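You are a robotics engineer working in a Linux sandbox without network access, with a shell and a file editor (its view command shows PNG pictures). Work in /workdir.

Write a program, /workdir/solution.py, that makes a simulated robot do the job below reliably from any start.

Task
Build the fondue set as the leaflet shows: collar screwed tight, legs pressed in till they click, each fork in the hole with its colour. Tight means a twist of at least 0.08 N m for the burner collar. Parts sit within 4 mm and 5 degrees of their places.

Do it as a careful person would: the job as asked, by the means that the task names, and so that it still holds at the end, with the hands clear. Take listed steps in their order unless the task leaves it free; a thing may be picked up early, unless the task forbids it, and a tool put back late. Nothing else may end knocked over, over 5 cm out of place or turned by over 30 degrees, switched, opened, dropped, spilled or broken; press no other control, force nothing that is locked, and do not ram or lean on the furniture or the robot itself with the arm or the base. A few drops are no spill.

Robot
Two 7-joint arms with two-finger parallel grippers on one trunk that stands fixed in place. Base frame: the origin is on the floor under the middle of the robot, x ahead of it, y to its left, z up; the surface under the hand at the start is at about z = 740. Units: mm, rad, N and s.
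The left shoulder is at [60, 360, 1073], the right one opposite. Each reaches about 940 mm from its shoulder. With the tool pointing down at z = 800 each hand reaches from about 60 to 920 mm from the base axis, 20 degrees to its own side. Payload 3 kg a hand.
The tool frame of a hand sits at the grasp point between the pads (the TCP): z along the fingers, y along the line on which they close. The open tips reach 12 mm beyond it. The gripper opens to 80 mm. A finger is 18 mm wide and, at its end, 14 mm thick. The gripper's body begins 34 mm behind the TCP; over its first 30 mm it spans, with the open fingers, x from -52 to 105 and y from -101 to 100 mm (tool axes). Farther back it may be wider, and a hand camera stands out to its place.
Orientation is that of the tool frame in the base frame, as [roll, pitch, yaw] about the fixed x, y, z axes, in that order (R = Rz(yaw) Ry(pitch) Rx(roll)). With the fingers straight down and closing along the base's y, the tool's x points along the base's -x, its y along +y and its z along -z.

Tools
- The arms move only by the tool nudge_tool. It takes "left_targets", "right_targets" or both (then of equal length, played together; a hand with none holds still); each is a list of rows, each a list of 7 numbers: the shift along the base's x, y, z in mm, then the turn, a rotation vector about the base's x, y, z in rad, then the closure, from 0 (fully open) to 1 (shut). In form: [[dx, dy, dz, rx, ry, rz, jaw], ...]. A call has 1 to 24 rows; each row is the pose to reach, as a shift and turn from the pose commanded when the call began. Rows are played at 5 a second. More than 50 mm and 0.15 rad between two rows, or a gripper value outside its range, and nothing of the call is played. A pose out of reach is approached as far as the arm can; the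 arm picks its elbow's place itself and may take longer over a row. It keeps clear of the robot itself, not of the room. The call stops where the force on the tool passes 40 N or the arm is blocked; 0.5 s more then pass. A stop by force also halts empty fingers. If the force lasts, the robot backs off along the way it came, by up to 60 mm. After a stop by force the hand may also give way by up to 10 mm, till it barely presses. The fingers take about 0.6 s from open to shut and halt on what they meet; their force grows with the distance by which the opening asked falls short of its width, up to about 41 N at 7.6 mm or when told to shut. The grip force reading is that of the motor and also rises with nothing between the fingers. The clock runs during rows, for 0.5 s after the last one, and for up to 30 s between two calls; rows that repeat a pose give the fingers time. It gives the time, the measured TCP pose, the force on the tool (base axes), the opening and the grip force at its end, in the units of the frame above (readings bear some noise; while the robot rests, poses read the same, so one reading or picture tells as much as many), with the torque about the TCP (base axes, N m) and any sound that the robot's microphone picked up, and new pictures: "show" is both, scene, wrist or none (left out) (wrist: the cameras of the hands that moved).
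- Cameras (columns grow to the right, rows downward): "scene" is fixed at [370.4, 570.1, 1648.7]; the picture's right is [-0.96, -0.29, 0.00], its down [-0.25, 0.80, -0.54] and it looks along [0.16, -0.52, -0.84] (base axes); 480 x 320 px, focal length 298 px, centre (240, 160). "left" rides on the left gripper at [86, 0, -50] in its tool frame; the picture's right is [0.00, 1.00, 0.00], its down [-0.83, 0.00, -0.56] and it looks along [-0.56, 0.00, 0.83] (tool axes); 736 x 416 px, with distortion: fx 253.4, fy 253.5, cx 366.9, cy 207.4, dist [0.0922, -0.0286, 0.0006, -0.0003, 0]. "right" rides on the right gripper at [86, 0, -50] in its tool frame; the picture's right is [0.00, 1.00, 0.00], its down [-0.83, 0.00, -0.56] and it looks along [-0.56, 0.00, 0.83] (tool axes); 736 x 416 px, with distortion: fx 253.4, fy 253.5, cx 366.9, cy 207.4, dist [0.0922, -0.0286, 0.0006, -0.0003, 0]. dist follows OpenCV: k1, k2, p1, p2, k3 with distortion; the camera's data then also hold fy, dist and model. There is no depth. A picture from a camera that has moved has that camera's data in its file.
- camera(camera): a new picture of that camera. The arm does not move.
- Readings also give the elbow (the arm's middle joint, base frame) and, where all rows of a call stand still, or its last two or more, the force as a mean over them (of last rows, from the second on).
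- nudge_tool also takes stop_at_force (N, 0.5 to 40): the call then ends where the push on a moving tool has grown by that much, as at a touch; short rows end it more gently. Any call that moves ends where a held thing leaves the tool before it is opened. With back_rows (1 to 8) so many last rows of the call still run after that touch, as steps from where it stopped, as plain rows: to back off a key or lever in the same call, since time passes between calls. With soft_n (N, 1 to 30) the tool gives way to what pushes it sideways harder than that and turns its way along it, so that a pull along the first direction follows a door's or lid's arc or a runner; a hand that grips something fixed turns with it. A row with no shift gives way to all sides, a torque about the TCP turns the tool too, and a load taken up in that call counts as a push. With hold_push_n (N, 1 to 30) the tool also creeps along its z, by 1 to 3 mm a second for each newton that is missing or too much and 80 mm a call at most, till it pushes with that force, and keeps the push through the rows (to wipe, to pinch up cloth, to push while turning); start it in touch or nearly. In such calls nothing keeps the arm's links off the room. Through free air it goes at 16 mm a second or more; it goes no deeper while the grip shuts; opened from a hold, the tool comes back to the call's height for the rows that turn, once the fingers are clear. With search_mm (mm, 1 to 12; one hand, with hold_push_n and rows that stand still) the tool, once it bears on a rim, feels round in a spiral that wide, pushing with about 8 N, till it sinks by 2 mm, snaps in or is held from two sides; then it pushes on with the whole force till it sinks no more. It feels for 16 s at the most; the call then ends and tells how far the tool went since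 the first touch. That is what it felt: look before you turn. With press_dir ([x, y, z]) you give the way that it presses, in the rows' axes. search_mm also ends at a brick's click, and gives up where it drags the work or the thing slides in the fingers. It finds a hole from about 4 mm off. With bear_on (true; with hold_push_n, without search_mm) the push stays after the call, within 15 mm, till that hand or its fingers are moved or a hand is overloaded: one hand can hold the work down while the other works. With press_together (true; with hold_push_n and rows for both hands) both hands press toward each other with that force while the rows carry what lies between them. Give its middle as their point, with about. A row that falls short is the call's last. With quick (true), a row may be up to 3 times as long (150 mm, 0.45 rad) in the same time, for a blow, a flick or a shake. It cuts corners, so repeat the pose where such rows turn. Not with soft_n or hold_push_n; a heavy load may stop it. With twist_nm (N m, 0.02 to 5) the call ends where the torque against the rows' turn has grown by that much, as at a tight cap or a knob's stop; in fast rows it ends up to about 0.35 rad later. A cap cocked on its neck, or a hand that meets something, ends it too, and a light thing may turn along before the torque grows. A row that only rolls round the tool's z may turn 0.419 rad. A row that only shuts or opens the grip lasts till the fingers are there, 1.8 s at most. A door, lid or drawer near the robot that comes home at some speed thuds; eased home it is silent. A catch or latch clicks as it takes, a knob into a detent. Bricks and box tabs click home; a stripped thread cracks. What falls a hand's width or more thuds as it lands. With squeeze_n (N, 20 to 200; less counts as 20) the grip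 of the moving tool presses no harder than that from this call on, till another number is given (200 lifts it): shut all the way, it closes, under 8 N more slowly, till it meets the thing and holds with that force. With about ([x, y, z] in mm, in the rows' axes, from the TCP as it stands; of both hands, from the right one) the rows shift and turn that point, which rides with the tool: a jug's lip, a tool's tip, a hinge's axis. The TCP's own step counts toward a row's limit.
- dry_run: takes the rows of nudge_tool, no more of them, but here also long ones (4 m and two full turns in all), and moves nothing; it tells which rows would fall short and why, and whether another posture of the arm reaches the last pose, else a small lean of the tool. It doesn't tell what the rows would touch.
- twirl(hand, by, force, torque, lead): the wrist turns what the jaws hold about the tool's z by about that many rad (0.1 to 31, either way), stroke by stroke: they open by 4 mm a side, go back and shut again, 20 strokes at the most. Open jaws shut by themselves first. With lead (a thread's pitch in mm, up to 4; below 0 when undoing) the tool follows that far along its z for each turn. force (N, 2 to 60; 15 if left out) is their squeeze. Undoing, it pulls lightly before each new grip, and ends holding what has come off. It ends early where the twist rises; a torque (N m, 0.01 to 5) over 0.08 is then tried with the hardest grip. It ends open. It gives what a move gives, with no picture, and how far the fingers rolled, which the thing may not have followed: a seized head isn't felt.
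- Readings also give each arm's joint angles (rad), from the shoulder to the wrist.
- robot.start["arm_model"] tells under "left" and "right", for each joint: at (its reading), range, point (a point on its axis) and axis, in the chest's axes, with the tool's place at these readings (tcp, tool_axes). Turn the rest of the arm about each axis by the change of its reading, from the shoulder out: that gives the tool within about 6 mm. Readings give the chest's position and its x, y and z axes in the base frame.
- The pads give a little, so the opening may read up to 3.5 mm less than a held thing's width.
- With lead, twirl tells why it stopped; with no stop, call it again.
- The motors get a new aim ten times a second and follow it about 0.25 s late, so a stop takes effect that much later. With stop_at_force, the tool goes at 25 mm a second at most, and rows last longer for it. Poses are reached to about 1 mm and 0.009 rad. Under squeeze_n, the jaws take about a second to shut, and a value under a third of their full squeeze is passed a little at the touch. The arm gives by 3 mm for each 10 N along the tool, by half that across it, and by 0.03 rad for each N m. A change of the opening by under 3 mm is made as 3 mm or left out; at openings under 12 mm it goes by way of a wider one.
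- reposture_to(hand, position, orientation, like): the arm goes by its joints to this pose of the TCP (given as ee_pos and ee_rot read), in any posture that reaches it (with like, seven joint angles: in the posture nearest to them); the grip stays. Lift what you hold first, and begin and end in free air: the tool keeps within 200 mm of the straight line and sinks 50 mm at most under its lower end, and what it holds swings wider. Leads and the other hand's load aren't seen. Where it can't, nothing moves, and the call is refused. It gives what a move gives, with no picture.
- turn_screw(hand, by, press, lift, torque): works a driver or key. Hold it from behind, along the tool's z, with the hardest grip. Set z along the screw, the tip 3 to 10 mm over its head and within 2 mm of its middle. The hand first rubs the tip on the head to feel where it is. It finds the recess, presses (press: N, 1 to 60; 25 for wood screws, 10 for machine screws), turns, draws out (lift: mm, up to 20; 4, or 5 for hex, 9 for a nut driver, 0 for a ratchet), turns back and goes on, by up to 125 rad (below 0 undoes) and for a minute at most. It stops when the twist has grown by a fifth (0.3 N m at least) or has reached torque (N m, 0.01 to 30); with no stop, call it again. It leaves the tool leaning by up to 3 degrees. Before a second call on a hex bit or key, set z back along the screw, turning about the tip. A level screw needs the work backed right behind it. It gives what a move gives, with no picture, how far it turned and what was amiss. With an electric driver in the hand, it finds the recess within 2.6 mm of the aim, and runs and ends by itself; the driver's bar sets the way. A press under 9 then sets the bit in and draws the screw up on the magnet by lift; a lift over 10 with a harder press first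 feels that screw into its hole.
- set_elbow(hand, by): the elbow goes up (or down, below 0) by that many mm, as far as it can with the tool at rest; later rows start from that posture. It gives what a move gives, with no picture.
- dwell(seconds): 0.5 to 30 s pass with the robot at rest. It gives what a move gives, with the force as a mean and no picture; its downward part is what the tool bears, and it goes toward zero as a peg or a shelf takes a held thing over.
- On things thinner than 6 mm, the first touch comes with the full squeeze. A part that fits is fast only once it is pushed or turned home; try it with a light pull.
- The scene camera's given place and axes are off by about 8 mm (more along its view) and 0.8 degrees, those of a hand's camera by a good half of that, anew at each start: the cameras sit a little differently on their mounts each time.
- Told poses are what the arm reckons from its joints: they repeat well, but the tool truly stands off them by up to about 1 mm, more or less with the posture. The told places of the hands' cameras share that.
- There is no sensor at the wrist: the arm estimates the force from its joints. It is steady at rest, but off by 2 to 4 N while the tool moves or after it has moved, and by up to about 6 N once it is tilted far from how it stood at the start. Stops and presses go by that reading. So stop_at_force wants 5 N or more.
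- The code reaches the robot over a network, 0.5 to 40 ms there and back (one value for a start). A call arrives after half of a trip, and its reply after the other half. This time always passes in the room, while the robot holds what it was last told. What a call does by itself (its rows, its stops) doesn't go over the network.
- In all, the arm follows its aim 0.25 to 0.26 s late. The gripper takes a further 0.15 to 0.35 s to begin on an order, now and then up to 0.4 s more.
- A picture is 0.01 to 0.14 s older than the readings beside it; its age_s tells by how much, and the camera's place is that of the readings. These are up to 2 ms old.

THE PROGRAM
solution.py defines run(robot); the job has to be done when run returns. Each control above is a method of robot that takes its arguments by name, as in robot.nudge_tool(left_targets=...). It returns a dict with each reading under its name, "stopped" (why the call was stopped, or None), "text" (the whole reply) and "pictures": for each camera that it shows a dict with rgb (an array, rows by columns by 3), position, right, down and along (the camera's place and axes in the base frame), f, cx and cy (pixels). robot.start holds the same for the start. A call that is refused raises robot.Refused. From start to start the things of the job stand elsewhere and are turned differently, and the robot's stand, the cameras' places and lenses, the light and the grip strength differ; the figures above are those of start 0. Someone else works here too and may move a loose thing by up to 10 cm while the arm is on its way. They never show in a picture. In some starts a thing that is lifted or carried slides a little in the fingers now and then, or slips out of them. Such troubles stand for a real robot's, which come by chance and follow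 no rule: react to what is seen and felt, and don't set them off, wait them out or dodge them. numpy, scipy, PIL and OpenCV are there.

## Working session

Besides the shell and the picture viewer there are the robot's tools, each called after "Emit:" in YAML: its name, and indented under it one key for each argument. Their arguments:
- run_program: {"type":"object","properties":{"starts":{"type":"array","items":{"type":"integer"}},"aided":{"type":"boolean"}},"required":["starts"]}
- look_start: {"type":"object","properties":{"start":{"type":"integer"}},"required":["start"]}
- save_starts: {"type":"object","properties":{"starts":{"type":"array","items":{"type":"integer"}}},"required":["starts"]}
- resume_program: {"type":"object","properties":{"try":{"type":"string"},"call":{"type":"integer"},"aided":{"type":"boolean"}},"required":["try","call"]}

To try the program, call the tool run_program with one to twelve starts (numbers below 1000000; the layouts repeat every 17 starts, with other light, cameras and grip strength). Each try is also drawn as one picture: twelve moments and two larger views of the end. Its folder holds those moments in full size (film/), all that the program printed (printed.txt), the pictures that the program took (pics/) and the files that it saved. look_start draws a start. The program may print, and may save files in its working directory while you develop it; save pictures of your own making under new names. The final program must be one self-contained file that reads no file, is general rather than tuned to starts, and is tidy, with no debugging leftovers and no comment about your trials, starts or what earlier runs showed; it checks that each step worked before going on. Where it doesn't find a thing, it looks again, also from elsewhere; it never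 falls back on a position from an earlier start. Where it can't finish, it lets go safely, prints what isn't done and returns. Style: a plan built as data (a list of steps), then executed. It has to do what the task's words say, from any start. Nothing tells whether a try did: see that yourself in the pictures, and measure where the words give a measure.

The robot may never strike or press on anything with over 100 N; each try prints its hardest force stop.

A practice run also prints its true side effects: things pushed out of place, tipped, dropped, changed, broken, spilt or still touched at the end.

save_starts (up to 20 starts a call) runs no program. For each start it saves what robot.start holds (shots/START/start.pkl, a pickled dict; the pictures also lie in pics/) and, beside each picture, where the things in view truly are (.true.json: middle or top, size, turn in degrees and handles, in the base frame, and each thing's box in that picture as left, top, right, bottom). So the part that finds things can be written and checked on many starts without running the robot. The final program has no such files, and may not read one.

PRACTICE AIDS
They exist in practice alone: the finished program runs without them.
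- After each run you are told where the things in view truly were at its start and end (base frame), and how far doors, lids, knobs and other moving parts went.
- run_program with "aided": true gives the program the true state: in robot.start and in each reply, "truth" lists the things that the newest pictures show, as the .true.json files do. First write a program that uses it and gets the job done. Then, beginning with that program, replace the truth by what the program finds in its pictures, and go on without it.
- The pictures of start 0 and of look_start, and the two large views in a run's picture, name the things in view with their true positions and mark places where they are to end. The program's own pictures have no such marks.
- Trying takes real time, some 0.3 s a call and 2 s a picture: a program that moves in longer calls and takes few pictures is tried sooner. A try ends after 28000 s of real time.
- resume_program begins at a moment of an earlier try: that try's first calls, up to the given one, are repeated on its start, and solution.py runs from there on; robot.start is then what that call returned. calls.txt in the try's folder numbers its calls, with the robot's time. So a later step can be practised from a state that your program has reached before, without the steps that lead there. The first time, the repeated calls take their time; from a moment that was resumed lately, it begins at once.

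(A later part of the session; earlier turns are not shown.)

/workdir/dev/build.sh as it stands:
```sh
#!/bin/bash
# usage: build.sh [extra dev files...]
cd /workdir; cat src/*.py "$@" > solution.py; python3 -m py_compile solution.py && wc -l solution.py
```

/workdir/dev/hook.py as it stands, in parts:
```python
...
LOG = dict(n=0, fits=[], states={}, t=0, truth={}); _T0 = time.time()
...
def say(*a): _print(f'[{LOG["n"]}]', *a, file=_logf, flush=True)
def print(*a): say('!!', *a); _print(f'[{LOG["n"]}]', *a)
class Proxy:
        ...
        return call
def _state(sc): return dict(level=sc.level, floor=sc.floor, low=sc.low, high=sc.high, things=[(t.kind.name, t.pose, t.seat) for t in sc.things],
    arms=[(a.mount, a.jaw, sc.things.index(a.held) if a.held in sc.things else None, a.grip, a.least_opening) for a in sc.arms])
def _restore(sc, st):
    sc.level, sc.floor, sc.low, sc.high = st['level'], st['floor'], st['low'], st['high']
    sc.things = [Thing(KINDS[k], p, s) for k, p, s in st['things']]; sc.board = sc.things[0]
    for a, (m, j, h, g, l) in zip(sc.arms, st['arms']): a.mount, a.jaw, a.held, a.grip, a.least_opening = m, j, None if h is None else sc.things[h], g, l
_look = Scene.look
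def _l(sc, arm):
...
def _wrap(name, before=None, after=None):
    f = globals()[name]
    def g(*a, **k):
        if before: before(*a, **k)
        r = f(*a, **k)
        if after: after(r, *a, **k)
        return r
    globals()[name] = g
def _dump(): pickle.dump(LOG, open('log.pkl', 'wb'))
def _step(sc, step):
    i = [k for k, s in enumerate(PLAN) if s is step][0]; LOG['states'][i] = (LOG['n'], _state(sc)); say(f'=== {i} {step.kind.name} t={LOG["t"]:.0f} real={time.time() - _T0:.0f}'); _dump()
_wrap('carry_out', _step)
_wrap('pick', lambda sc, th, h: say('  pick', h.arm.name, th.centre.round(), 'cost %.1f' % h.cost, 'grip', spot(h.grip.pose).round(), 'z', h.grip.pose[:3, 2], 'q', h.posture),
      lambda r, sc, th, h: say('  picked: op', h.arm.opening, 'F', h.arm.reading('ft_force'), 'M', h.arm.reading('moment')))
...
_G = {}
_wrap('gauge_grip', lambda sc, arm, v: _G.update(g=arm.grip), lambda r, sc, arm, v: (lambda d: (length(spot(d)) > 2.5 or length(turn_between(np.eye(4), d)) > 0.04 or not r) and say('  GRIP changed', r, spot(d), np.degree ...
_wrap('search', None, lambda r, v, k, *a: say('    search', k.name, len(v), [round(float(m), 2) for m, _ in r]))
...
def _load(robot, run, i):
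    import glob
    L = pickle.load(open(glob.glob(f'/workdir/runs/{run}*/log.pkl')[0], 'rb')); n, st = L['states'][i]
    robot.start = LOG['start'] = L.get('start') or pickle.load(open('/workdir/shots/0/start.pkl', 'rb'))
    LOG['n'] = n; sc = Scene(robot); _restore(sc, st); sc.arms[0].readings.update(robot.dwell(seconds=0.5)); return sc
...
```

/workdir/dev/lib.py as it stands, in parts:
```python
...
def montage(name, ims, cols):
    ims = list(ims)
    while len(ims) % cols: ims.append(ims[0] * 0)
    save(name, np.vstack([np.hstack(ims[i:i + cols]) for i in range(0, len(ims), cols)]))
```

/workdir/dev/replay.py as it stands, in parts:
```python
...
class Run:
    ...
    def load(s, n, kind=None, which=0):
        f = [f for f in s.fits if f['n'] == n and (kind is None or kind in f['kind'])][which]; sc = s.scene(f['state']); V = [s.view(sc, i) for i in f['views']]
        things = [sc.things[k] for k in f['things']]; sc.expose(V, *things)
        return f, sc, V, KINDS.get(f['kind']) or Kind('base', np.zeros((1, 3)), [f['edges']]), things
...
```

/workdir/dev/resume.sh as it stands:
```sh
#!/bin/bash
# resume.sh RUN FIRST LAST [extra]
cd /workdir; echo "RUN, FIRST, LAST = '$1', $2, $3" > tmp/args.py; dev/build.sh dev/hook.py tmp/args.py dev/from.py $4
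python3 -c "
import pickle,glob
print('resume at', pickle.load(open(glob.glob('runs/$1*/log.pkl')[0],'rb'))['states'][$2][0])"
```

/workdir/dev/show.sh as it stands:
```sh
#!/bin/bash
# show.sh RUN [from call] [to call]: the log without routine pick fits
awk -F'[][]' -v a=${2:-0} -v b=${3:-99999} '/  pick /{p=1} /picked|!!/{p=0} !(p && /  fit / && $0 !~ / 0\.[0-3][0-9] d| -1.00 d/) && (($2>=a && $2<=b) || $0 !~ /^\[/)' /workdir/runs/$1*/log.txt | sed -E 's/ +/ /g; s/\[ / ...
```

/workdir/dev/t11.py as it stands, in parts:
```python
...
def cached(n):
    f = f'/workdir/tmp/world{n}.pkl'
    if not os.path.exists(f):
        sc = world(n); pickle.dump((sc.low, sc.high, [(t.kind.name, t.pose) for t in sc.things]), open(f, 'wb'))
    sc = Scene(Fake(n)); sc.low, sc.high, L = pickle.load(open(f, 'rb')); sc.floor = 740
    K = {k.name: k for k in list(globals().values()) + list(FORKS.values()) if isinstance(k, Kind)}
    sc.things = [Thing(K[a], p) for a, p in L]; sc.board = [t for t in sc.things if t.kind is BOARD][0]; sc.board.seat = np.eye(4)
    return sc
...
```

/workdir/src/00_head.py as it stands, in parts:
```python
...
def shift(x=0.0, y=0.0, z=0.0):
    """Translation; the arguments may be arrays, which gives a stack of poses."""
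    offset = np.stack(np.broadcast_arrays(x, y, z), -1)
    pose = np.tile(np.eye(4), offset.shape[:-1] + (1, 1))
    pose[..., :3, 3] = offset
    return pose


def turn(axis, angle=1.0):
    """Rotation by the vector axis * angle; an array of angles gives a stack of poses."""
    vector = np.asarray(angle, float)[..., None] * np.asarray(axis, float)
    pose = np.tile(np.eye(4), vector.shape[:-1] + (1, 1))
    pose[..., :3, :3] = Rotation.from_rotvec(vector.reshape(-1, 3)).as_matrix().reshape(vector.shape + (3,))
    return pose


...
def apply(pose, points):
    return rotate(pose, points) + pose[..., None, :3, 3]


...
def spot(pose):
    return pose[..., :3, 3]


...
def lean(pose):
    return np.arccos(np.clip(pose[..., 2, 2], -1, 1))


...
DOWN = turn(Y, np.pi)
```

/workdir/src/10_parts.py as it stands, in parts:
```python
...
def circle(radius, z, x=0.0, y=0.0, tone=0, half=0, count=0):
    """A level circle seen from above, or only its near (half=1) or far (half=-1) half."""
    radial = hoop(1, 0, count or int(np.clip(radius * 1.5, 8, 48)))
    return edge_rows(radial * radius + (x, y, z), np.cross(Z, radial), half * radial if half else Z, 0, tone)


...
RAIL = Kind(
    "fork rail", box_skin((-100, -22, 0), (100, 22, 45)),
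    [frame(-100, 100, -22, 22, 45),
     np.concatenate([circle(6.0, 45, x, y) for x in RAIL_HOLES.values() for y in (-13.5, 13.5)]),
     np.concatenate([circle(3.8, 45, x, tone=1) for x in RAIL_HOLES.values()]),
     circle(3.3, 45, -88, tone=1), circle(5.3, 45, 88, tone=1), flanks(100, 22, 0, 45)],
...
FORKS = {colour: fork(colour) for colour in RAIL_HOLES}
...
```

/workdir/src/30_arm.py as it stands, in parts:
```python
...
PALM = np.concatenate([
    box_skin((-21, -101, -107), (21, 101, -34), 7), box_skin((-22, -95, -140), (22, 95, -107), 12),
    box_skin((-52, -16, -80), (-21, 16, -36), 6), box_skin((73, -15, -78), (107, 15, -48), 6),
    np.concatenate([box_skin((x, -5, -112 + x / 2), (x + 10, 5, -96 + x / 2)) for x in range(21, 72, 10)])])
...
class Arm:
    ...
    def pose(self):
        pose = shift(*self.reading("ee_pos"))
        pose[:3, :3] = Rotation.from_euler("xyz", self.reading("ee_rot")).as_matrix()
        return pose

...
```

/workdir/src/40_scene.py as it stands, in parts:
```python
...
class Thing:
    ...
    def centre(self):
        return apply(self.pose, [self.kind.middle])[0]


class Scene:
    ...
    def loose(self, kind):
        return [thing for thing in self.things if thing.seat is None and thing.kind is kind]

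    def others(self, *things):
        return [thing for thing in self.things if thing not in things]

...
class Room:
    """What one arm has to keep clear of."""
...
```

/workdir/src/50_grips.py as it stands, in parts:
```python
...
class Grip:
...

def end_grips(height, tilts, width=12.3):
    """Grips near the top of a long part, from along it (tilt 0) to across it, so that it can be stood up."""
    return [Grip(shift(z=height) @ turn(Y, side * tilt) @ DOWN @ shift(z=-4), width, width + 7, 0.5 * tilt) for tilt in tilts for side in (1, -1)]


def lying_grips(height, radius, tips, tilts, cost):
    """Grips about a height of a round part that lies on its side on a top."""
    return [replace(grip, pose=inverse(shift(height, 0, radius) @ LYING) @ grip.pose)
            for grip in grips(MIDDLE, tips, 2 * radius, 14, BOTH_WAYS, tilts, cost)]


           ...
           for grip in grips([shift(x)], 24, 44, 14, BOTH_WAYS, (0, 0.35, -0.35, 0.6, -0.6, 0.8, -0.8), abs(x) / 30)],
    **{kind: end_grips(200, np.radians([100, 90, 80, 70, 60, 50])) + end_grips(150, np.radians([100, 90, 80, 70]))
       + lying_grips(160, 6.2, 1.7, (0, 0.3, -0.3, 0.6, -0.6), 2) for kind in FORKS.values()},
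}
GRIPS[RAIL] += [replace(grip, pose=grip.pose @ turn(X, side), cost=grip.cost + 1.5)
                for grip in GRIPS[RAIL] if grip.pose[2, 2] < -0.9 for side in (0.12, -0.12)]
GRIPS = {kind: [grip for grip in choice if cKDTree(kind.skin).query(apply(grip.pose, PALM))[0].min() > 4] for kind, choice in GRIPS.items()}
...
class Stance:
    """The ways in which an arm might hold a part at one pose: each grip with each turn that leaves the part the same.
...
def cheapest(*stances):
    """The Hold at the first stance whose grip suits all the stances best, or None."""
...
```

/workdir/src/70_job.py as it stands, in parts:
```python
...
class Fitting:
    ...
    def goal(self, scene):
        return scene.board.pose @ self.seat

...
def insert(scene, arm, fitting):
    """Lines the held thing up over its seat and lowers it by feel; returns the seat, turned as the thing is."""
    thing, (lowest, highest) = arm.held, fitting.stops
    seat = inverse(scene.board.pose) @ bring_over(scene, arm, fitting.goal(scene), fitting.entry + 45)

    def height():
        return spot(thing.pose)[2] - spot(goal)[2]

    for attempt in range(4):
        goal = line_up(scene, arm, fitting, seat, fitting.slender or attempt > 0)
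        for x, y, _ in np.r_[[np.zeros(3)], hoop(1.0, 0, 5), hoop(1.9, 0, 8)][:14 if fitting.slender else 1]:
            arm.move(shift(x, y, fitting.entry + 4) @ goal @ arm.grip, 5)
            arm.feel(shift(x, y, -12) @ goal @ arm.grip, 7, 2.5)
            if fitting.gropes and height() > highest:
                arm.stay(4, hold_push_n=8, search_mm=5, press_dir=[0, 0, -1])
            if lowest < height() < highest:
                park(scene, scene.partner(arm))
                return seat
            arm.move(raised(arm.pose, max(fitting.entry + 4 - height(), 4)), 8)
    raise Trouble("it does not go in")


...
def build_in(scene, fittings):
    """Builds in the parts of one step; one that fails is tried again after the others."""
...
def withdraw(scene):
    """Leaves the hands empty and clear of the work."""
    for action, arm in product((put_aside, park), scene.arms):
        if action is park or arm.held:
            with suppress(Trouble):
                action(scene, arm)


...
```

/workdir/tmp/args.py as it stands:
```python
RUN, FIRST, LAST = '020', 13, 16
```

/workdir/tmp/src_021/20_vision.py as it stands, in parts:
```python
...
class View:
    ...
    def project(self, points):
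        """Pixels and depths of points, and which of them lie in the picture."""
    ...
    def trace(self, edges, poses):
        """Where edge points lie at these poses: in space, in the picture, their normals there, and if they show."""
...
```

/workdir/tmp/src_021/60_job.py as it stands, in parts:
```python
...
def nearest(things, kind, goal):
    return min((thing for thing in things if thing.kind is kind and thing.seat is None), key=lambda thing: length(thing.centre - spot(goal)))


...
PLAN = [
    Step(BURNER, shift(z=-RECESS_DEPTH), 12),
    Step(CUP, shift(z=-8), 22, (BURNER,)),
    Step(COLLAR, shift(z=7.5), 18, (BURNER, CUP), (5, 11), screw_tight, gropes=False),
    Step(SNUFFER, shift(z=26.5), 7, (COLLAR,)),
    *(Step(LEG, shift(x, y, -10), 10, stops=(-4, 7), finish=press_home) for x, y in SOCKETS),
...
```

```bash
cd /workdir/dev; sed -i '1a import warnings; warnings.simplefilter("ignore")' fake.py; export OMP_NUM_THREADS=1; (timeout 575 python3 fake.py 1 2 4 5 6 7 8 > ../tmp/o1 2>&1 &  timeout 575 python3 fake.py 9 10 11 12 13 14 15 16 > ../tmp/o2 2>&1; wait); cat ../tmp/o1 ../tmp/o2
```

```text
1: snuL0.3 bowR0.5 > L0.3 L0.3 L0.3 L0.5 rinR0.4 potR0.6 bowR0.7 bowR0.9 bowL0.9 raiL4.2 purL2.0(90,200) {360,90} {360,0} whiL2.3(90,200) {360,90} {360,30} bluL1.8(80,201) {280,90} {280,15} greL2.0(60,202) {280,90} {360,75} yelL1.0(80,151) {280,90} {360,90} redL1.3(80,151) {280,90} {360,90} | 842s sim 84s
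2: snuR0.5 bowR1.7 > L0.4 L0.5 L0.3 L0.4 rinR0.4 potR0.8 bowR0.9 bowR1.3 bowL1.3 raiL4.3 purL1.9(70,201) {360,90} {360,nan} whiL2.2(90,200) {360,90} {360,30} bluL2.0(70,201) {360,90} {360,45} greL1.8(60,202) {360,90} {360,0} yelL1.3(70,151) {360,90} {360,0} redL1.2(70,151) {360,90} {360,75} | 792s sim 79s
4: snuR0.4 bowR1.0 > raiL4.2 > R0.5 R0.5 R0.4 R0.5 rinR0.3 potR0.8 bowR0.8 bowR1.2 bowL1.8 raiL4.0 purL1.9(60,202) [!! the left arm fell short] purL1.9(60,202) [!! the left arm fell short] purL1.0(50,203) {360,90} {360,75} [!! the right arm finds no way] purL1.0(50,203) {280,90} {360,90} whiL2.3(90,200) {280,90} {280,0} bluL2.2(90,200) {280,90} {280,nan} greL2.0(70,201) {280,90} {280,nan} yelL1.2(90,150) [!! the left arm fell short] yelL1.2(90,150) [!! the left arm finds no way] yelL1.2(90,150) [!! the left arm finds no way] yelL1.2(90,150) [!! the left arm fell short] yelL1.2(90,150) [!! the left arm finds no way] yelL1.2(90,150) [!! the left arm finds no way] yelL1.2(90,150) [!! the left arm finds no way] redL1.0(50,203) [!! the left arm finds no way] redL1.0(50,203) [!! the left arm finds no way] redL1.0(50,203) [!! the left arm finds no way] redL1.0(50,203) [!! the left arm finds no way] redL1.0(50,203) [!! the left arm finds no way] redL1.0(50,203) [!! the left arm finds no way] redL1.0(50,203) [!! the left arm finds no way] yelL1.2(90,150) [!! the left arm finds no way] yelL1.2(90,150) [!! the left arm finds no way] yelL1.2(90,150) [!! the left arm finds no way] yelL1.2(90,150) [!! the left arm finds no way] yelL1.2(90,150) [!! the left arm finds no way] yelL1.2(90,150) [!! the left arm finds no way] yelL1.2(90,150) [!! the left arm finds no way] FAILED the left arm finds no way | 819s sim 111s
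5: snuL0.6 bowR1.1 > bowL1.6 > L0.4 L0.5 L0.3 L0.4 rinR0.4 potR1.0 bowR0.8 bowR0.8 bowL1.0 raiL4.3 purL1.9(80,201) {360,90} {360,nan} whiL2.2(90,200) {360,90} {360,nan} bluL2.2(90,200) {360,90} {360,0} greL2.0(60,202) {360,90} {360,0} yelL1.7(70,151) {280,90} {360,75} redL1.4(90,150) {360,90} {360,75} | 870s sim 75s
6: snuR0.5 bowR1.9 > R0.5 R0.5 L0.4 R0.4 rinR0.3 potR0.9 bowR0.9 bowR1.2 bowL1.7 raiL4.1 purL1.9(60,202) {360,90} {360,nan} whiL2.0(80,201) {360,90} {360,45} bluL2.0(80,201) {360,90} {360,60} greL1.9(80,201) {280,90} {360,75} yelL1.1(80,151) {360,90} {360,90} redL1.2(80,151) {360,90} {360,90} | 826s sim 81s
7: snuL0.5 bowR1.7 > L0.4 L0.5 L0.3 L0.4 rinR0.4 potR0.9 bowR0.9 bowR1.3 bowL1.2 raiL4.1 purL1.9(80,201) {360,90} {360,nan} whiL2.2(90,200) {360,90} {360,nan} bluL2.3(90,200) {360,90} {360,30} greL1.9(60,202) [!! the left arm finds no way] greL1.9(60,202) [!! the left arm finds no way] greL1.9(60,202) [!! the left arm finds no way] greL1.9(60,202) [!! the left arm finds no way] greL1.9(60,202) [!! the left arm finds no way] greL1.9(60,202) [!! the left arm finds no way] greL1.9(60,202) [!! the left arm finds no way] yelL1.0(70,151) {360,90} {360,90} redL1.4(90,150) {360,90} {360,75} [!! no hand can put it in place] [!! no hand can put it in place] [!! no hand can put it in place] [!! no hand can put it in place] [!! no hand can put it in place] [!! no hand can put it in place] [!! no hand can put it in place] FAILED no hand can put it in place | 764s sim 105s
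9: snuR0.9 L0.3 L0.3 L0.5 L0.7 rinR0.4 potR0.5 bowR1.0 bowL1.5 bowL0.8 raiL3.8 purL2.7(90,150) {280,90} {360,90} whiR3.0(80,201) {280,90} {360,90} bluL3.3(90,200) {280,90} {280,30} greR2.5(50,203) {280,90} {360,75} FAILED  line 151, in follow
    reply = self.play(np.r_[poses, [goal]])
  File "/workdir/src/30_arm.py", line 142, in play
    reply = self.call("nudge_tool", **{f"{self.name}_targets": self.rows(some)}, **options)
  File "/workdir/src/30_arm.py", line 125, in call
    reply = getattr(self.robot, control)(**arguments)
  File "/workdir/dev/fake.py", line 14, in nudge_tool
    assert length(d[:, :3]).max() <= 50 and (R[1:] * R[:-1].inv()).magnitude().max() <= .15, (length(d[:, :3]).max(), (R[1:] * R[:-1].inv()).magnitude().max())
           ^^^^^^^^^^^^^^^^^^^^^^^^^^^^^^^^^^^^^^^^^^^^^^^^^^^^^^^^^^^^^^^^^^^^^^^^^^^^^^^^
AssertionError: (np.float64(25.60096270579936), np.float64(0.15301891560141015))
 | 688s sim 73s
10: snuL0.3 L0.3 R0.5 R0.6 R0.7 rinR0.6 potR0.5 bowR0.8 bowR1.0 bowL0.7 raiL4.1 purL1.9(80,151) {280,90} {360,90} whiL2.2(90,200) {360,90} {360,30} bluL2.1(90,200) {280,90} {360,15} greL2.5(90,200) {280,90} {360,90} yelL1.2(80,151) {280,90} {360,90} redL1.6(80,151) {280,90} {360,75} | 780s sim 69s
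11: snuR0.4 bowR1.0 > raiL0.9 > R0.5 R0.5 L0.4 R0.4 rinR0.4 potR0.6 bowR1.5 bowR0.9 bowL1.9 raiL4.1 purL2.0(60,202) {280,90} {360,90} whiL2.2(80,201) {280,90} {280,0} bluL1.9(90,200) {280,90} {280,0} greL1.8(60,202) [!! the left arm finds no way] greL1.8(60,202) [!! the left arm finds no way] greL1.8(60,202) [!! the left arm finds no way] greL1.8(60,202) [!! the left arm finds no way] greL1.8(60,202) [!! the left arm finds no way] greL1.8(60,202) [!! the left arm finds no way] greL1.8(60,202) [!! the left arm finds no way] yelL1.1(80,151) {360,90} {360,90} redL1.2(80,151) {360,90} {360,90} [!! no hand can put it in place] [!! no hand can put it in place] [!! no hand can put it in place] [!! no hand can put it in place] [!! no hand can put it in place] [!! no hand can put it in place] [!! no hand can put it in place] FAILED no hand can put it in place | 796s sim 104s
12: snuR0.5 bowR1.2 > L0.4 R0.4 L0.3 L0.3 rinR0.4 potR0.8 bowR1.0 bowR1.1 bowL0.9 raiL4.0 purL2.0(80,151) {280,90} {360,90} whiL2.7(90,200) {360,90} {360,nan} bluL2.3(90,200) {360,90} {360,0} greR2.5(90,150) {280,90} {360,90} yelL1.1(80,151) {360,90} {360,90} redL1.1(90,150) {360,90} {360,75} | 822s sim 71s
13: snuR0.4 bowR1.6 > bowL2.3 > raiL1.5 > R0.5 R0.4 R0.4 R0.4 rinR0.5 potR1.0 bowR0.9 bowR1.8 > bowR1.0 bowR0.3 raiL4.0 purL2.1(90,150) {280,90} {360,75} whiL2.2(90,200) {360,90} {360,nan} bluL2.3(90,200) {360,90} {360,nan} greL1.8(60,202) [!! the left arm finds no way] greL1.8(60,202) [!! the left arm finds no way] greL1.8(60,202) [!! the left arm finds no way] greL1.8(60,202) [!! the left arm finds no way] greL1.8(60,202) [!! the left arm finds no way] greL1.8(60,202) [!! the left arm finds no way] greL1.8(60,202) [!! the left arm finds no way] yelL1.2(90,150) {360,90} {360,nan} redL1.1(80,151) {280,90}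 {360,75} [!! no hand can put it in place] [!! no hand can put it in place] [!! no hand can put it in place] [!! no hand can put it in place] [!! no hand can put it in place] [!! no hand can put it in place] [!! no hand can put it in place] FAILED no hand can put it in place | 811s sim 103s
14: snuR0.4 bowR0.9 > bowR1.8 > L0.5 R0.5 L0.3 L0.4 rinR0.4 potR0.7 bowR0.8 bowR1.0 bowL1.2 raiL3.9 purL2.1(90,200) {360,90} {360,nan} whiL2.1(90,200) {280,90} {360,15} bluL1.9(90,200) {280,90} {280,nan} greL2.2(90,200) {280,90} {280,0} yelL1.0(80,151) {280,90} {360,90} redL1.0(80,151) {360,90} {360,90} | 849s sim 81s
```

```bash
cd /workdir/dev; cat > t24.py <<'E'
from t11 import *
ch = [(z, t) for t in (75, 70, 45) for z in (203, 190, 175, 160, 145, 135)]
G = [Grip(shift(z=z) @ turn(Y, -np.radians(t)) @ DOWN @ shift(z=-4), 12.3, 19.3, 0) for z, t in ch]
print([np.round(apply(g.pose, [(86, 0, -50)])[0]) for g in G[:1] + G[6:7] + G[12:13]], [round(cKDTree(FORKS['red'].skin).query(apply(g.pose, PALM))[0].min()) for g in G])
for n in map(int, sys.argv[1:]):
    sc = cached(n)
    if n == 0: print(sc.arms[0].low, sc.arms[0].high)
    for st in PLAN[1:-1]:
        if st.action is build_in:
            for f in st.fittings: th = nearest(sc.things, f.kind, f.goal(sc)); th.pose, th.seat = f.goal(sc), f.seat
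    out = f'{n:2}'
    for f in PLAN[-1].fittings:
        th = sc.loose(f.kind)[0]; out += f' | {f.kind.name[0]}'
        for arm in sc.arms:
            room = Room(sc, arm, sc.others(th), False); a, b = Stance(room, f.kind, th.pose, G), Stance(room, f.kind, f.goal(sc), G)
            h = cheapest(a, b)
            if h: out += ' %s%.1f(%d,%d)' % (arm.name[0], h.cost, *ch[[g is h.grip for g in G].index(True)][::-1])
            else: out += ' ' + arm.name[0] + '-' + 'p' * bool(cheapest(a)) + 'u' * bool(cheapest(b))
        th.pose, th.seat = f.goal(sc), f.seat
    print(out, flush=True)
E
export OMP_NUM_THREADS=1; (python3 t24.py 0 1 2 3 4 5 6 7 8 > ../tmp/o1 2>&1 &  python3 t24.py 9 10 11 12 13 14 15 16 > ../tmp/o2 2>&1; wait); cat ../tmp/o1; tail -n +2 ../tmp/o2
```

```text
[array([-74.,   0., 134.]), array([-80.,   0., 141.]), array([-99.,   0., 180.])] [29, 26, 24, 20, 19, 19, 28, 24, 21, 16, 14, 14, 25, 16, 6, 1, 1, 2]
[-2.86 -1.73 -2.86  0.1  -2.86 -0.58 -3.65] [2.86 1.73 2.86 3.04 2.86 3.12 2.08]
 0 | p l1.7(75,135) r2.7(45,203) | w l4.1(75,203) r2.8(70,203) | b l3.8(75,203) r-u | g l3.0(75,203) r2.0(45,203) | y l2.8(45,203) r-u | r l2.3(75,145) r2.1(70,203)
 1 | p l1.7(75,145) r-u | w l3.1(70,203) r3.5(75,203) | b l3.1(70,203) r-u | g l-pu r2.4(45,203) | y l1.7(45,135) r-u | r l2.4(70,203) r3.9(45,203)
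 2 | p l1.7(70,203) r-u | w l2.2(75,203) r-u | b l1.9(70,203) r-u | g l1.6(70,203) r-u | y l1.3(70,203) r-u | r l1.3(70,203) r-u
 3 | p l1.5(45,203) r1.8(45,203) | w l2.8(70,203) r1.8(70,203) | b l2.3(45,203) r2.1(70,203) | g l1.3(45,203) r1.5(45,203) | y l1.5(45,135) r1.6(45,203) | r l1.2(45,145) r1.7(45,203)
 4 | p l1.4(45,135) r2.2(45,203) | w l1.6(70,203) r3.2(75,203) | b l1.8(70,203) r3.1(45,203) | g l0.8(70,203) r1.6(45,203) | y l1.1(70,203) r2.1(75,203) | r l0.8(70,203) r1.7(45,203)
 5 | p l1.6(75,203) r-u | w l2.4(75,203) r3.2(70,203) | b l2.5(70,203) r-u | g l1.7(70,203) r2.3(45,203) | y l2.2(70,203) r-u | r l3.1(75,203) r3.1(45,203)
 6 | p l1.5(75,203) r2.2(45,203) | w l1.5(70,203) r2.7(45,203) | b l2.3(70,203) r3.1(45,203) | g l1.2(70,203) r1.8(45,203) | y l2.2(70,203) r2.1(45,145) | r l1.7(45,203) r1.7(45,145)
 7 | p l1.6(75,203) r-u | w l2.3(70,203) r-u | b l2.1(70,203) r-u | g l1.5(70,203) r2.5(45,203) | y l1.2(70,203) r-u | r l2.2(70,203) r-u
 8 | p l1.8(75,145) r2.3(70,203) | w l1.9(75,203) r2.2(70,203) | b l2.6(75,203) r2.2(70,203) | g l1.0(75,203) r0.9(70,203) | y l2.1(75,203) r1.5(70,203) | r l1.1(45,203) r1.2(70,203)
 9 | p l2.7(75,135) r2.9(70,203) | w l4.1(45,203) r3.1(75,203) | b l-pu r3.6(45,203) | g l3.1(45,203) r2.0(45,203) | y l-pu r-u | r l-pu r2.2(45,203)
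10 | p l1.5(75,145) r-u | w l5.2(70,203) r3.7(45,203) | b l3.8(45,203) r-u | g l-pu r2.5(45,203) | y l1.4(45,135) r-u | r l3.5(70,203) r-u
11 | p l1.5(75,145) r2.2(45,203) | w l1.9(70,203) r3.2(70,203) | b l2.5(70,203) r3.1(45,203) | g l1.1(70,203) r1.6(45,203) | y l2.3(70,203) r2.3(45,203) | r l1.8(45,203) r1.7(45,203)
12 | p l1.7(75,135) r-u | w l3.4(75,203) r3.3(70,203) | b l2.9(75,203) r-u | g l-pu r2.0(70,203) | y l1.6(45,145) r-u | r l3.1(45,135) r3.2(70,203)
13 | p l1.6(75,135) r2.3(45,203) | w l2.5(70,203) r3.2(75,203) | b l3.3(75,203) r3.0(75,203) | g l1.0(45,203) r1.6(45,203) | y l2.5(70,145) r1.9(75,203) | r l1.8(70,203) r1.6(75,203)
14 | p l1.7(75,145) r-u | w l4.0(75,203) r2.6(70,203) | b l3.1(75,203) r-u | g l3.1(75,203) r1.9(45,203) | y l1.6(45,203) r-u | r l2.3(70,135) r2.0(45,135)
15 | p l1.6(75,145) r2.1(45,203) | w l2.1(75,203) r2.3(75,203) | b l2.7(75,203) r2.6(70,203) | g l1.3(70,203) r1.3(70,203) | y l1.9(75,203) r1.5(70,203) | r l1.6(70,203) r1.3(70,203)
16 | p l1.7(75,160) r2.5(70,203) | w l2.2(70,203) r2.8(45,203) | b l2.3(70,203) r3.3(45,203) | g l1.5(70,203) r1.7(45,203) | y l1.9(70,203) r-u | r l2.1(70,203) r1.8(45,203)
```

```bash
cd /workdir/dev; sed -i 's/turn(Y, -np.radians(t))/turn(Y, np.radians(t))/' t24.py; export OMP_NUM_THREADS=1; (python3 t24.py 0 1 2 3 4 5 6 7 8 > ../tmp/o1 2>&1 &  python3 t24.py 9 10 11 12 13 14 15 16 > ../tmp/o2 2>&1; wait); cat ../tmp/o1; tail -n +2 ../tmp/o2
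```

```text
[array([ 30.,   0., 300.]), array([ 21.,   0., 302.]), array([-23.,   0., 302.])] [29, 26, 25, 25, 25, 25, 28, 24, 22, 22, 22, 19, 25, 16, 7, 7, 7, 7]
[-2.86 -1.73 -2.86  0.1  -2.86 -0.58 -3.65] [2.86 1.73 2.86 3.04 2.86 3.12 2.08]
 0 | p l1.5(75,135) r3.2(70,203) | w l2.4(75,203) r2.4(75,203) | b l2.2(75,203) r-u | g l1.7(75,203) r1.7(75,203) | y l0.6(75,135) r-u | r l0.8(75,135) r1.8(75,203)
 1 | p l1.4(75,145) r-u | w l1.9(75,203) r2.8(75,203) | b l1.3(75,203) r-u | g l1.4(75,203) r2.0(70,203) | y l0.3(75,203) r-u | r l0.7(75,145) r-u
 2 | p l1.3(70,203) r-u | w l1.5(75,203) r-u | b l1.2(70,203) r-u | g l0.6(75,203) r-u | y l0.7(70,203) r-u | r l0.5(75,203) r-u
 3 | p l1.4(70,203) r1.8(75,203) | w l1.7(75,203) r1.7(75,203) | b l1.4(75,203) r1.9(75,203) | g l-u r-u | y l0.6(75,203) r1.3(75,203) | r l0.8(75,145) r1.0(75,203)
 4 | p l1.5(70,135) r2.1(70,203) | w l1.6(75,203) r2.1(75,203) | b l1.9(75,203) r2.2(75,203) | g l0.9(75,203) r1.2(75,203) | y l0.8(75,135) r1.4(75,203) | r l0.7(75,203) r1.3(75,203)
 5 | p l1.3(75,203) r-u | w l1.7(75,203) r2.8(70,203) | b l1.6(75,203) r-u | g l1.1(75,203) r1.9(75,203) | y l1.0(75,203) r-u | r l0.8(75,203) r-u
 6 | p l1.3(75,203) r2.1(70,203) | w l1.4(75,203) r1.9(75,203) | b l1.4(75,203) r2.2(75,203) | g l0.7(75,203) r1.1(75,203) | y l0.7(75,145) r1.7(75,203) | r l0.6(75,203) r1.3(75,203)
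 7 | p l1.3(75,203) r-u | w l1.7(75,203) r-u | b l1.6(75,203) r-u | g l1.0(75,203) r-u | y l0.8(70,203) r-u | r l0.8(75,203) r-u
 8 | p l1.7(75,145) r2.2(75,203) | w l1.5(75,203) r1.8(75,203) | b l2.0(75,203) r2.1(75,203) | g l0.7(75,203) r0.9(75,203) | y l0.8(75,135) r1.5(75,203) | r l0.7(75,145) r1.3(75,203)
 9 | p l2.6(75,135) r2.8(70,203) | w l-pu r2.4(75,203) | b l-pu r2.9(70,203) | g l-u r1.8(75,203) | y l1.7(75,135) r-u | r l1.9(75,135) r1.9(75,203)
10 | p l1.2(75,145) r-u | w l2.3(75,203) r3.3(70,203) | b l1.6(75,203) r-u | g l1.8(75,203) r2.3(70,203) | y l0.6(75,135) r-u | r l1.0(75,135) r-u
11 | p l1.4(75,145) r2.2(70,203) | w l1.5(75,203) r2.1(75,203) | b l1.7(75,203) r2.3(75,203) | g l0.8(75,203) r1.3(75,203) | y l0.7(75,145) r1.7(75,203) | r l0.7(75,145) r1.4(75,203)
12 | p l1.4(75,135) r-u | w l2.6(75,203) r2.6(75,203) | b l1.8(75,203) r-u | g l1.9(75,203) r1.7(75,203) | y l0.5(75,145) r-u | r l0.6(75,135) r3.0(70,203)
13 | p l1.4(75,135) r2.3(70,203) | w l1.9(75,203) r2.2(75,203) | b l2.3(75,203) r2.4(75,203) | g l1.1(75,203) r1.4(75,203) | y l0.9(75,135) r1.7(75,203) | r l0.7(75,145) r1.4(75,203)
14 | p l1.5(75,145) r-u | w l2.0(75,203) r2.3(75,203) | b l1.5(75,203) r-u | g l1.7(75,203) r1.7(75,203) | y l0.4(75,203) r-u | r l0.6(75,145) r1.8(75,203)
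15 | p l1.5(75,145) r2.1(75,203) | w l1.6(75,203) r1.9(75,203) | b l2.1(75,203) r2.3(75,203) | g l0.9(75,203) r1.2(75,203) | y l0.7(75,135) r1.5(75,203) | r l0.7(75,145) r1.3(75,203)
16 | p l1.6(75,160) r2.4(70,203) | w l1.4(75,203) r2.0(75,203) | b l1.5(75,203) r3.5(70,203) | g l0.6(75,203) r1.2(75,203) | y l0.6(75,145) r-u | r l0.6(75,145) r1.4(75,203)
```

```bash
cd /workdir; python3 - <<'E'
p='src/50_grips.py'; s=open(p).read()
a=s.index('def end_grips'); b=s.index('def lying_grips')
s=s[:a]+'''def slant_grips(heights, degrees, cost):
    """Grips on a fork's handle, from along it (0 degrees) to across it; above 0 the camera is on the side of the cap."""
    return [Grip(shift(z=height) @ turn(Y, np.radians(angle)) @ DOWN @ shift(z=-4), 12.3, 19.3, cost + max(height - 170, 0) / 80)
            for height, angle in product(heights, degrees)]


'''+s[b:]
a=s.index('    **{kind: end_grips'); b=s.index('}\nGRIPS[RAIL]')
s=s[:a]+'''    # At 74 degrees the hand's camera sees the tines and the hole between the fingers.
    **dict.fromkeys(FORKS.values(), slant_grips((203, 188, 170, 152, 137), (74,), 0) + lying_grips(160, 6.2, 1.7, (0.28,), 0.5)[:1]
                    + slant_grips((200, 145), (105, 90, 60, 45, -90, -70, -50), 3) + lying_grips(160, 6.2, 1.7, (0, 0.6, -0.6), 3.5)),
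'''+s[b:]
open(p,'w').write(s)
p='src/70_job.py'; s=open(p).read()
s=s.replace("fitting.slender or attempt > 0)","fitting.slender or attempt > 0)")
open(p,'w').write(s)
E
cd dev; python3 - <<'E'
from lib import *
for g in lying_grips(160, 6.2, 1.7, (0.28,-.28), 0.5): print(spot(g.pose), g.pose[:3,2], apply(g.pose,[(86,0,-50)]))
E
cat > from.py <<'E'
def dev_run(robot):
    sc = _load(robot, RUN, FIRST); k = 0
    for step in PLAN[1:]:
        if step.action is build_in:
            some = [f for i, f in enumerate(step.fittings, k) if FIRST <= i < LAST]; k += len(step.fittings)
            if some: build_in(sc, some)
        elif FIRST < 4 < LAST or (step is PLAN[-1] and LAST >= 20): step.action(sc, step.fittings)
    if LAST < 20: _step(sc, FITTINGS[LAST])
    else: withdraw(sc)
E
python3 - <<'E'
p='/workdir/dev/hook.py'; s=open(p).read()
a=s.index('def _step'); b=s.index("_wrap('pick'")
s=s[:a]+'''FITTINGS = [f for st in PLAN if st.action is build_in for f in st.fittings]
def _step(sc, f, *a):
    i = FITTINGS.index(f)
    if i not in LOG['states']: LOG['states'][i] = (LOG['n'], _state(sc)); say(f'=== {i} {f.kind.name} t={LOG["t"]:.0f} real={time.time() - _T0:.0f}'); _dump()
_wrap('put_in', _step)
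def _regain(sc): LOG['states'][f'r{LOG["n"]}'] = (LOG['n'], _state(sc)); _dump()
_wrap('regain', _regain)
_wrap('find_again', None, lambda r, sc, th: say('  found again', th.kind.name, th.centre.round(1), 'lean %.0f' % np.degrees(lean(th.pose))))
_wrap('set_down', lambda sc, arm, g: say('  set down at', apply(g, [arm.held.kind.middle])[0].round()))
'''+s[b:]
s=s.replace("_wrap('pick', lambda","_wrap('take_hold', lambda")
s=s.replace("> 0.04 or not r) and say('  GRIP changed', r, ","> 0.04) and say('  GRIP changed', ")
s=s.replace("things=[(t.kind.name, t.pose, t.seat) for t in sc.things],","things=[(t.kind.name, t.pose, t.seat) for t in sc.things], lost=[t.lost for t in sc.things],")
s=s.replace("sc.board = sc.things[0]\n","sc.board = sc.things[0]\n    for t, l in zip(sc.things, st.get('lost', ())): t.lost = l\n")
s=s.replace("def print(*a): say('!!', *a); _print(f'[{LOG[\"n\"]}]', *a)","def print(*a): say('!!', *a)")
open(p,'w').write(s)
E
cd ..; dev/resume.sh 021 14 17
```

```text
[  9.52   0.   160.  ] [-0.96  0.    0.28] [[ 81.34   0.   228.83]]
[  9.52   0.   160.  ] [-0.96  0.   -0.28] [[ 33.81   0.   256.47]]
[  9.52   0.   160.  ] [-0.96 -0.   -0.28] [[81.34 -0.   91.17]]
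[  9.52   0.   160.  ] [-0.96  0.    0.28] [[33.81 -0.   63.53]]
1798 solution.py
resume at 424
```

```bash
cd /workdir; sed -i 's/lying_grips(160, 6.2, 1.7, (0.28,), 0.5)\[:1\]/lying_grips(160, 6.2, 1.7, (-0.28,), 0.5)[:1]/' src/50_grips.py; dev/resume.sh 021 14 17
```

```text
1798 solution.py
resume at 424
```

Emit:
resume_program:
  try: "021_start0"
  call: 424
  aided: true

```text
start 0: the program ran to its end; ended at 1137 s after 119 calls; force stops 0; side effects: none; picture: runs/022_start0/film.png
truly, at the start (base frame, mm): fondue board middle [667.0, -30.0, 761.0], turned -89.0 degrees; burner bowl middle [495.0, -261.0, 753.0], turned -99.0 degrees; fuel cup middle [461.0, -187.0, 756.0], turned -175.0 degrees; snuffer middle [471.0, -9.0, 753.0], turned -75.0 degrees; pot ring middle [518.0, -458.0, 748.0], turned -22.0 degrees; cheese pot middle [766.0, -388.0, 778.0], turned 90.0 degrees; fork rail middle [745.0, 340.0, 762.0], turned -177.0 degrees; red dipping fork middle [531.0, 318.0, 760.0], turned -95.0 degrees; yellow dipping fork middle [540.0, 420.0, 760.0], turned -95.0 degrees; green dipping fork middle [526.0, 250.0, 760.0], turned -95.0 degrees; blue dipping fork middle [537.0, 386.0, 760.0], turned -95.0 degrees; white dipping fork middle [529.0, 284.0, 760.0], turned -95.0 degrees; purple dipping fork middle [534.0, 352.0, 760.0], turned -95.0 degrees; pickle bowl middle [826.0, 214.0, 761.0], turned -136.0 degrees; pickle bowl middle [846.0, 87.0, 761.0], turned 131.0 degrees; pickle bowl middle [839.0, -168.0, 761.0], turned -43.0 degrees
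truly, at the end (base frame, mm): fondue board middle [667.0, -30.0, 761.0], turned -89.0 degrees; burner bowl middle [638.0, -31.0, 767.0], turned -90.0 degrees; snuffer middle [667.0, -31.0, 807.0], turned -119.0 degrees; pot ring middle [667.0, -30.0, 860.0], turned 1.0 degrees; cheese pot middle [706.0, -43.0, 898.0], turned 73.0 degrees; fork rail middle [665.0, 114.0, 788.0], turned -89.0 degrees; red dipping fork middle [532.0, 319.0, 760.0], turned -96.0 degrees; yellow dipping fork middle [541.0, 421.0, 760.0], turned -96.0 degrees; green dipping fork middle [526.0, 252.0, 760.0], turned -96.0 degrees; blue dipping fork middle [538.0, 387.0, 760.0], turned -96.0 degrees; white dipping fork middle [704.0, 122.0, 873.0], turned 113.0 degrees; purple dipping fork middle [737.0, 118.0, 873.0], turned 65.0 degrees; pickle bowl middle [603.0, -165.0, 775.0], turned -46.0 degrees; pickle bowl middle [668.0, -165.0, 775.0], turned 133.0 degrees; pickle bowl middle [735.0, -165.0, 775.0], turned 64.0 degrees; burner collar middle [667.0, -31.0, 787.0], turned -155.0 degrees
600, in put_in
    arm = fetch(scene, thing, fitting.goal(scene))
  File "solution.py", line 1580, in fetch
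    hold, stop = plan_carry(scene, thing, goal)
  File "solution.py", line 1272, in plan_carry
    raise Trouble("there is no way to carry it")
<run_path>.Trouble: there is no way to carry it
```

```bash
cd /workdir; dev/show.sh 022 | grep -v "fit b" | head -70; cat > dev/tl.py <<'E'
import pickle,glob,sys
L=pickle.load(open(glob.glob(f'/workdir/runs/{sys.argv[1]}*/log.pkl')[0],'rb')); a,b=(int(sys.argv[3]),int(sys.argv[4])) if len(sys.argv)>3 else (0,1e9)
for k,v in L['truth'].items():
    if any(x in k for x in sys.argv[2].split(',')):
        last=None; o=[]
        for n,t in v:
            s=(*map(int,t['centre']),int(t['yaw']),t['tilt'])
            if s!=last and a<=n<=b: o.append(f'{n}:'+','.join(map(str,s)))
            last=s
        print(k,' '.join(o))
E
python3 dev/tl.py 022 purple,white
```

```text
[425] dwell r {'seconds': 0.5} [379.7 -480.4 1079.4] F [-0.3 1.4 0. ] op 17.0 | 
[425] === 14 purple fork t=883 real=58
[425] pick left [535. 352. 760.] cost 1.6 grip [4. 0. 138.] z [-0.96 0. -0.28] q [-0.1 0.09 0.14 2.75 0.15 0.03 -0.21]
[435] picked: op 11.1 F [-0.2 1.7 0.6] M [-0.06 0.21 0.09]
[437] fit purple fork x1 0.31 d [-0.03 0.07 -0.04] [0.1 0. 0.5]
[437] fit purple fork x1 0.47 d [-0.03 0.1 0.19] [0.1 0.4 0.3]
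[437] GRIP changed [-1.7 0.1 -5.57] [0.1 4.73 0.28] op 11.1
[437] insert
[441] fit purple fork x1 0.42 d [0.3 0.04 0.06] [0. -0.2 0.1]
[441] fit purple fork x1 0.40 d [0.1 0.08 0.05] [-0. 0.5 -0.1]
[449] fit purple fork x3 0.41 d [-1.25 -0.37 3.23] [-0.1 -4.5 -0.3]
[449] fit purple fork x3 0.50 d [-0.16 -0.55 3.46] [0.2 2. 0.8]
[449] GRIP changed [-1.06 -0.73 2.81] [-0.11 -4.46 -0.29] op 10.8
[457] fit purple fork x3 0.37 d [0.15 0.51 1.22] [-0. 0.6 -0.1]
[457] fit purple fork x3 0.40 d [0.1 0.12 -0.34] [0. -0.8 0.1]
[459] l {'stop_at_force': 7} [729.2 115.2 949.3] F [0.6 1. -0.7] op 10.8 | stopped in row 5 
[462] l {'stop_at_force': 7} [729.4 114.6 949.2] F [1.9 -0.5 0.7] op 10.8 | stopped in row 5 
[466] l {'stop_at_force': 7} [729.3 116.3 904.2] F [1.5 -1.5 -0.5] op 10.8 | stopped in row 11 
[469] inserted at [0.9 -0.51 -0.29] F [2.2 -1.2 0.4]
[472] === 15 white fork t=973 real=211
[472] pick right [529. 284. 760.] cost 2.8 grip [4. 0. 204.] z [-0.96 0. -0.28] q [1.18 0.84 -0.11 1.39 -0.24 0.83 1.36]
[487] picked: op 10.8 F [-0.4 0.9 0.9] M [-0.05 -0.16 0. ]
[489] fit white fork x1 0.50 d [-0.01 -0.05 -0.02] [0.1 -0. 0.3]
[489] fit white fork x1 0.59 d [-0.63 0.03 -0.21] [0.1 0.8 0.6]
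[489] insert
[494] fit white fork x1 0.44 d [0.08 -0.02 0.09] [0. -0.1 0.1]
[494] fit white fork x1 0.47 d [0.84 0.21 1.53] [-0. -0.1 0.1]
[504] fit white fork x3 0.57 d [-1.83 0.13 1.79] [0. 0.2 0.2]
[504] fit white fork x3 0.57 d [-0.7 0.28 0.86] [-0.2 -0.5 -0.6]
[504] GRIP changed [-2. -0.27 1.53] [0.1 0.04 0.18] op 10.8
[514] fit white fork x3 0.56 d [-0.06 0.12 -0.06] [-0.1 -0. -0.1]
[514] fit white fork x3 0.56 d [-0.22 0.16 0.3 ] [-0.1 -0. -0.1]
[516] r {'stop_at_force': 7} [699. 114.3 1016.3] F [-0.3 -0.1 2.4] op 10.8 | stopped in row 5 
[519] r {'stop_at_force': 7} [699.8 114.7 1016.5] F [0.1 -1.4 2.3] op 10.8 | stopped in row 5 
[523] r {'stop_at_force': 7} [699.2 114.9 971.5] F [-1. 0.3 2.6] op 10.8 | stopped in row 10 
[524] inserted at [0.52 -0.61 -0.19] F [-1.5 1.2 1.5]
[527] === 16 blue fork t=1101 real=410
[527] pick left [536. 386. 760.] cost 2.7 grip [4. 0. 204.] z [-0.96 0. -0.28] q [0.78 -0.07 -0.85 2.94 0.22 -0.03 -0.38]
[539] !! mishap: it is not where it was
[543] search blue fork 1 [0.68]
[543] search blue fork 1 [0.68]
[543] found again blue fork [538.6 387.6 759.8] lean 90
[543] !! mishap: there is no way to carry it
[543] !! mishap: there is no way to carry it
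[543] !! mishap: there is no way to carry it
[543] !! mishap: there is no way to carry it
[543] !! mishap: there is no way to carry it
[543] !! mishap: there is no way to carry it
[543] !! mishap: there is no way to carry it
[543] !! mishap: there is no way to carry it
[543] !! mishap: there is no way to carry it
[543] !! mishap: there is no way to carry it
[543] !! mishap: there is no way to carry it
[543] !! mishap: there is no way to carry it
[543] !! mishap: there is no way to carry it
[543] e "solution.py", line 1627, in build_in
 persist(scene, put_in, fitting, nearest(scene.things, fitting.kind, fitting.goal(scene)))
 File "solution.py", line 1435, in persist
 return action(scene, *arguments)
 File "solution.py", line 1753, in g
 r = f(*a, **k)
 File "solution.py", line 1600, in put_in
 arm = fetch(scene, thing, fitting.goal(scene))
 File "solution.py", line 1580, in fetch
 hold, stop = plan_carry(scene, thing, goal)
 File "solution.py", line 1272, in plan_carry
 raise Trouble("there is no way to carry it")
<run_path>.Trouble: there is no way to carry it

[543] END t=1137 real=592
white dipping fork 425:529,284,760,-95,90 435:529,285,760,-95,90 487:529,285,760,-96,90 488:528,285,795,-96,90 490:589,223,973,-62,97 491:613,195,1026,61,63 492:672,44,1071,111,0 493:705,114,961,111,0 495:705,115,923,111,0 505:703,113,925,111,1 508:703,112,925,111,1 511:702,113,925,112,1 513:703,113,925,112,1 515:703,113,923,111,1 516:703,113,918,111,1 517:703,113,923,111,1 518:704,113,923,111,1 519:704,113,918,111,1 520:704,113,922,111,1 521:703,114,923,111,0 522:703,114,892,111,0 523:703,114,874,112,1 525:703,118,874,112,3 526:704,122,873,113,5
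purple dipping fork 425:534,352,760,-95,90 435:534,352,760,-96,90 436:534,352,795,-96,90 438:595,302,847,-52,83 439:667,208,908,23,47 440:732,114,961,58,5 442:731,113,924,58,5 444:731,113,924,59,5 446:731,112,924,59,5 448:731,113,924,59,5 450:731,114,925,59,0 458:732,112,923,59,0 459:732,112,919,60,0 460:732,112,923,60,0 462:732,112,919,61,1 463:732,113,923,61,1 464:731,114,923,61,1 465:731,114,891,61,1 466:731,114,874,63,1 470:734,117,873,63,2 471:737,118,873,64,5 526:737,118,873,65,5
```

```bash
cd /workdir; cat > dev/t25.py <<'E'
from replay import *
R = Run(sys.argv[1]); ims = []
for n in map(int, sys.argv[2:]):
    f, sc, V, kind, th = R.load(n, 'fork', 0); fb = [g for g in R.fits if g['n'] == n and g['kind'] == 'base'][0]
    for v in V:
        u = v.project(spot(f['best'])[None])[0][0]; lo = np.clip(u - (45, 50), 0, v.size - (90, 90)).astype(int); k = 4.6
        im = cv2.resize(v.image[lo[1]:lo[1] + 90, lo[0]:lo[0] + 90], None, fx=k, fy=k, interpolation=cv2.INTER_CUBIC).clip(0, 255).astype(np.uint8)
        for e, p, c in ((kind.edges, f['best'], (0, 255, 0)), (fb['edges'], fb['best'], (0, 0, 255))):
            _, px, _, seen = v.trace(e, p)
            for q in (px[seen | (c[2] > 0) & (e[:, 8] > .9)] - lo + .5) * k - .5: cv2.circle(im, tuple(int(x) for x in q * 16), 12, c, -1, cv2.LINE_AA, 4)
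        ims.append(im[::-1, ::-1])
montage('a', ims, 3)
E
cd dev; python3 t25.py 022 457 514
```

```text
(no output)
```

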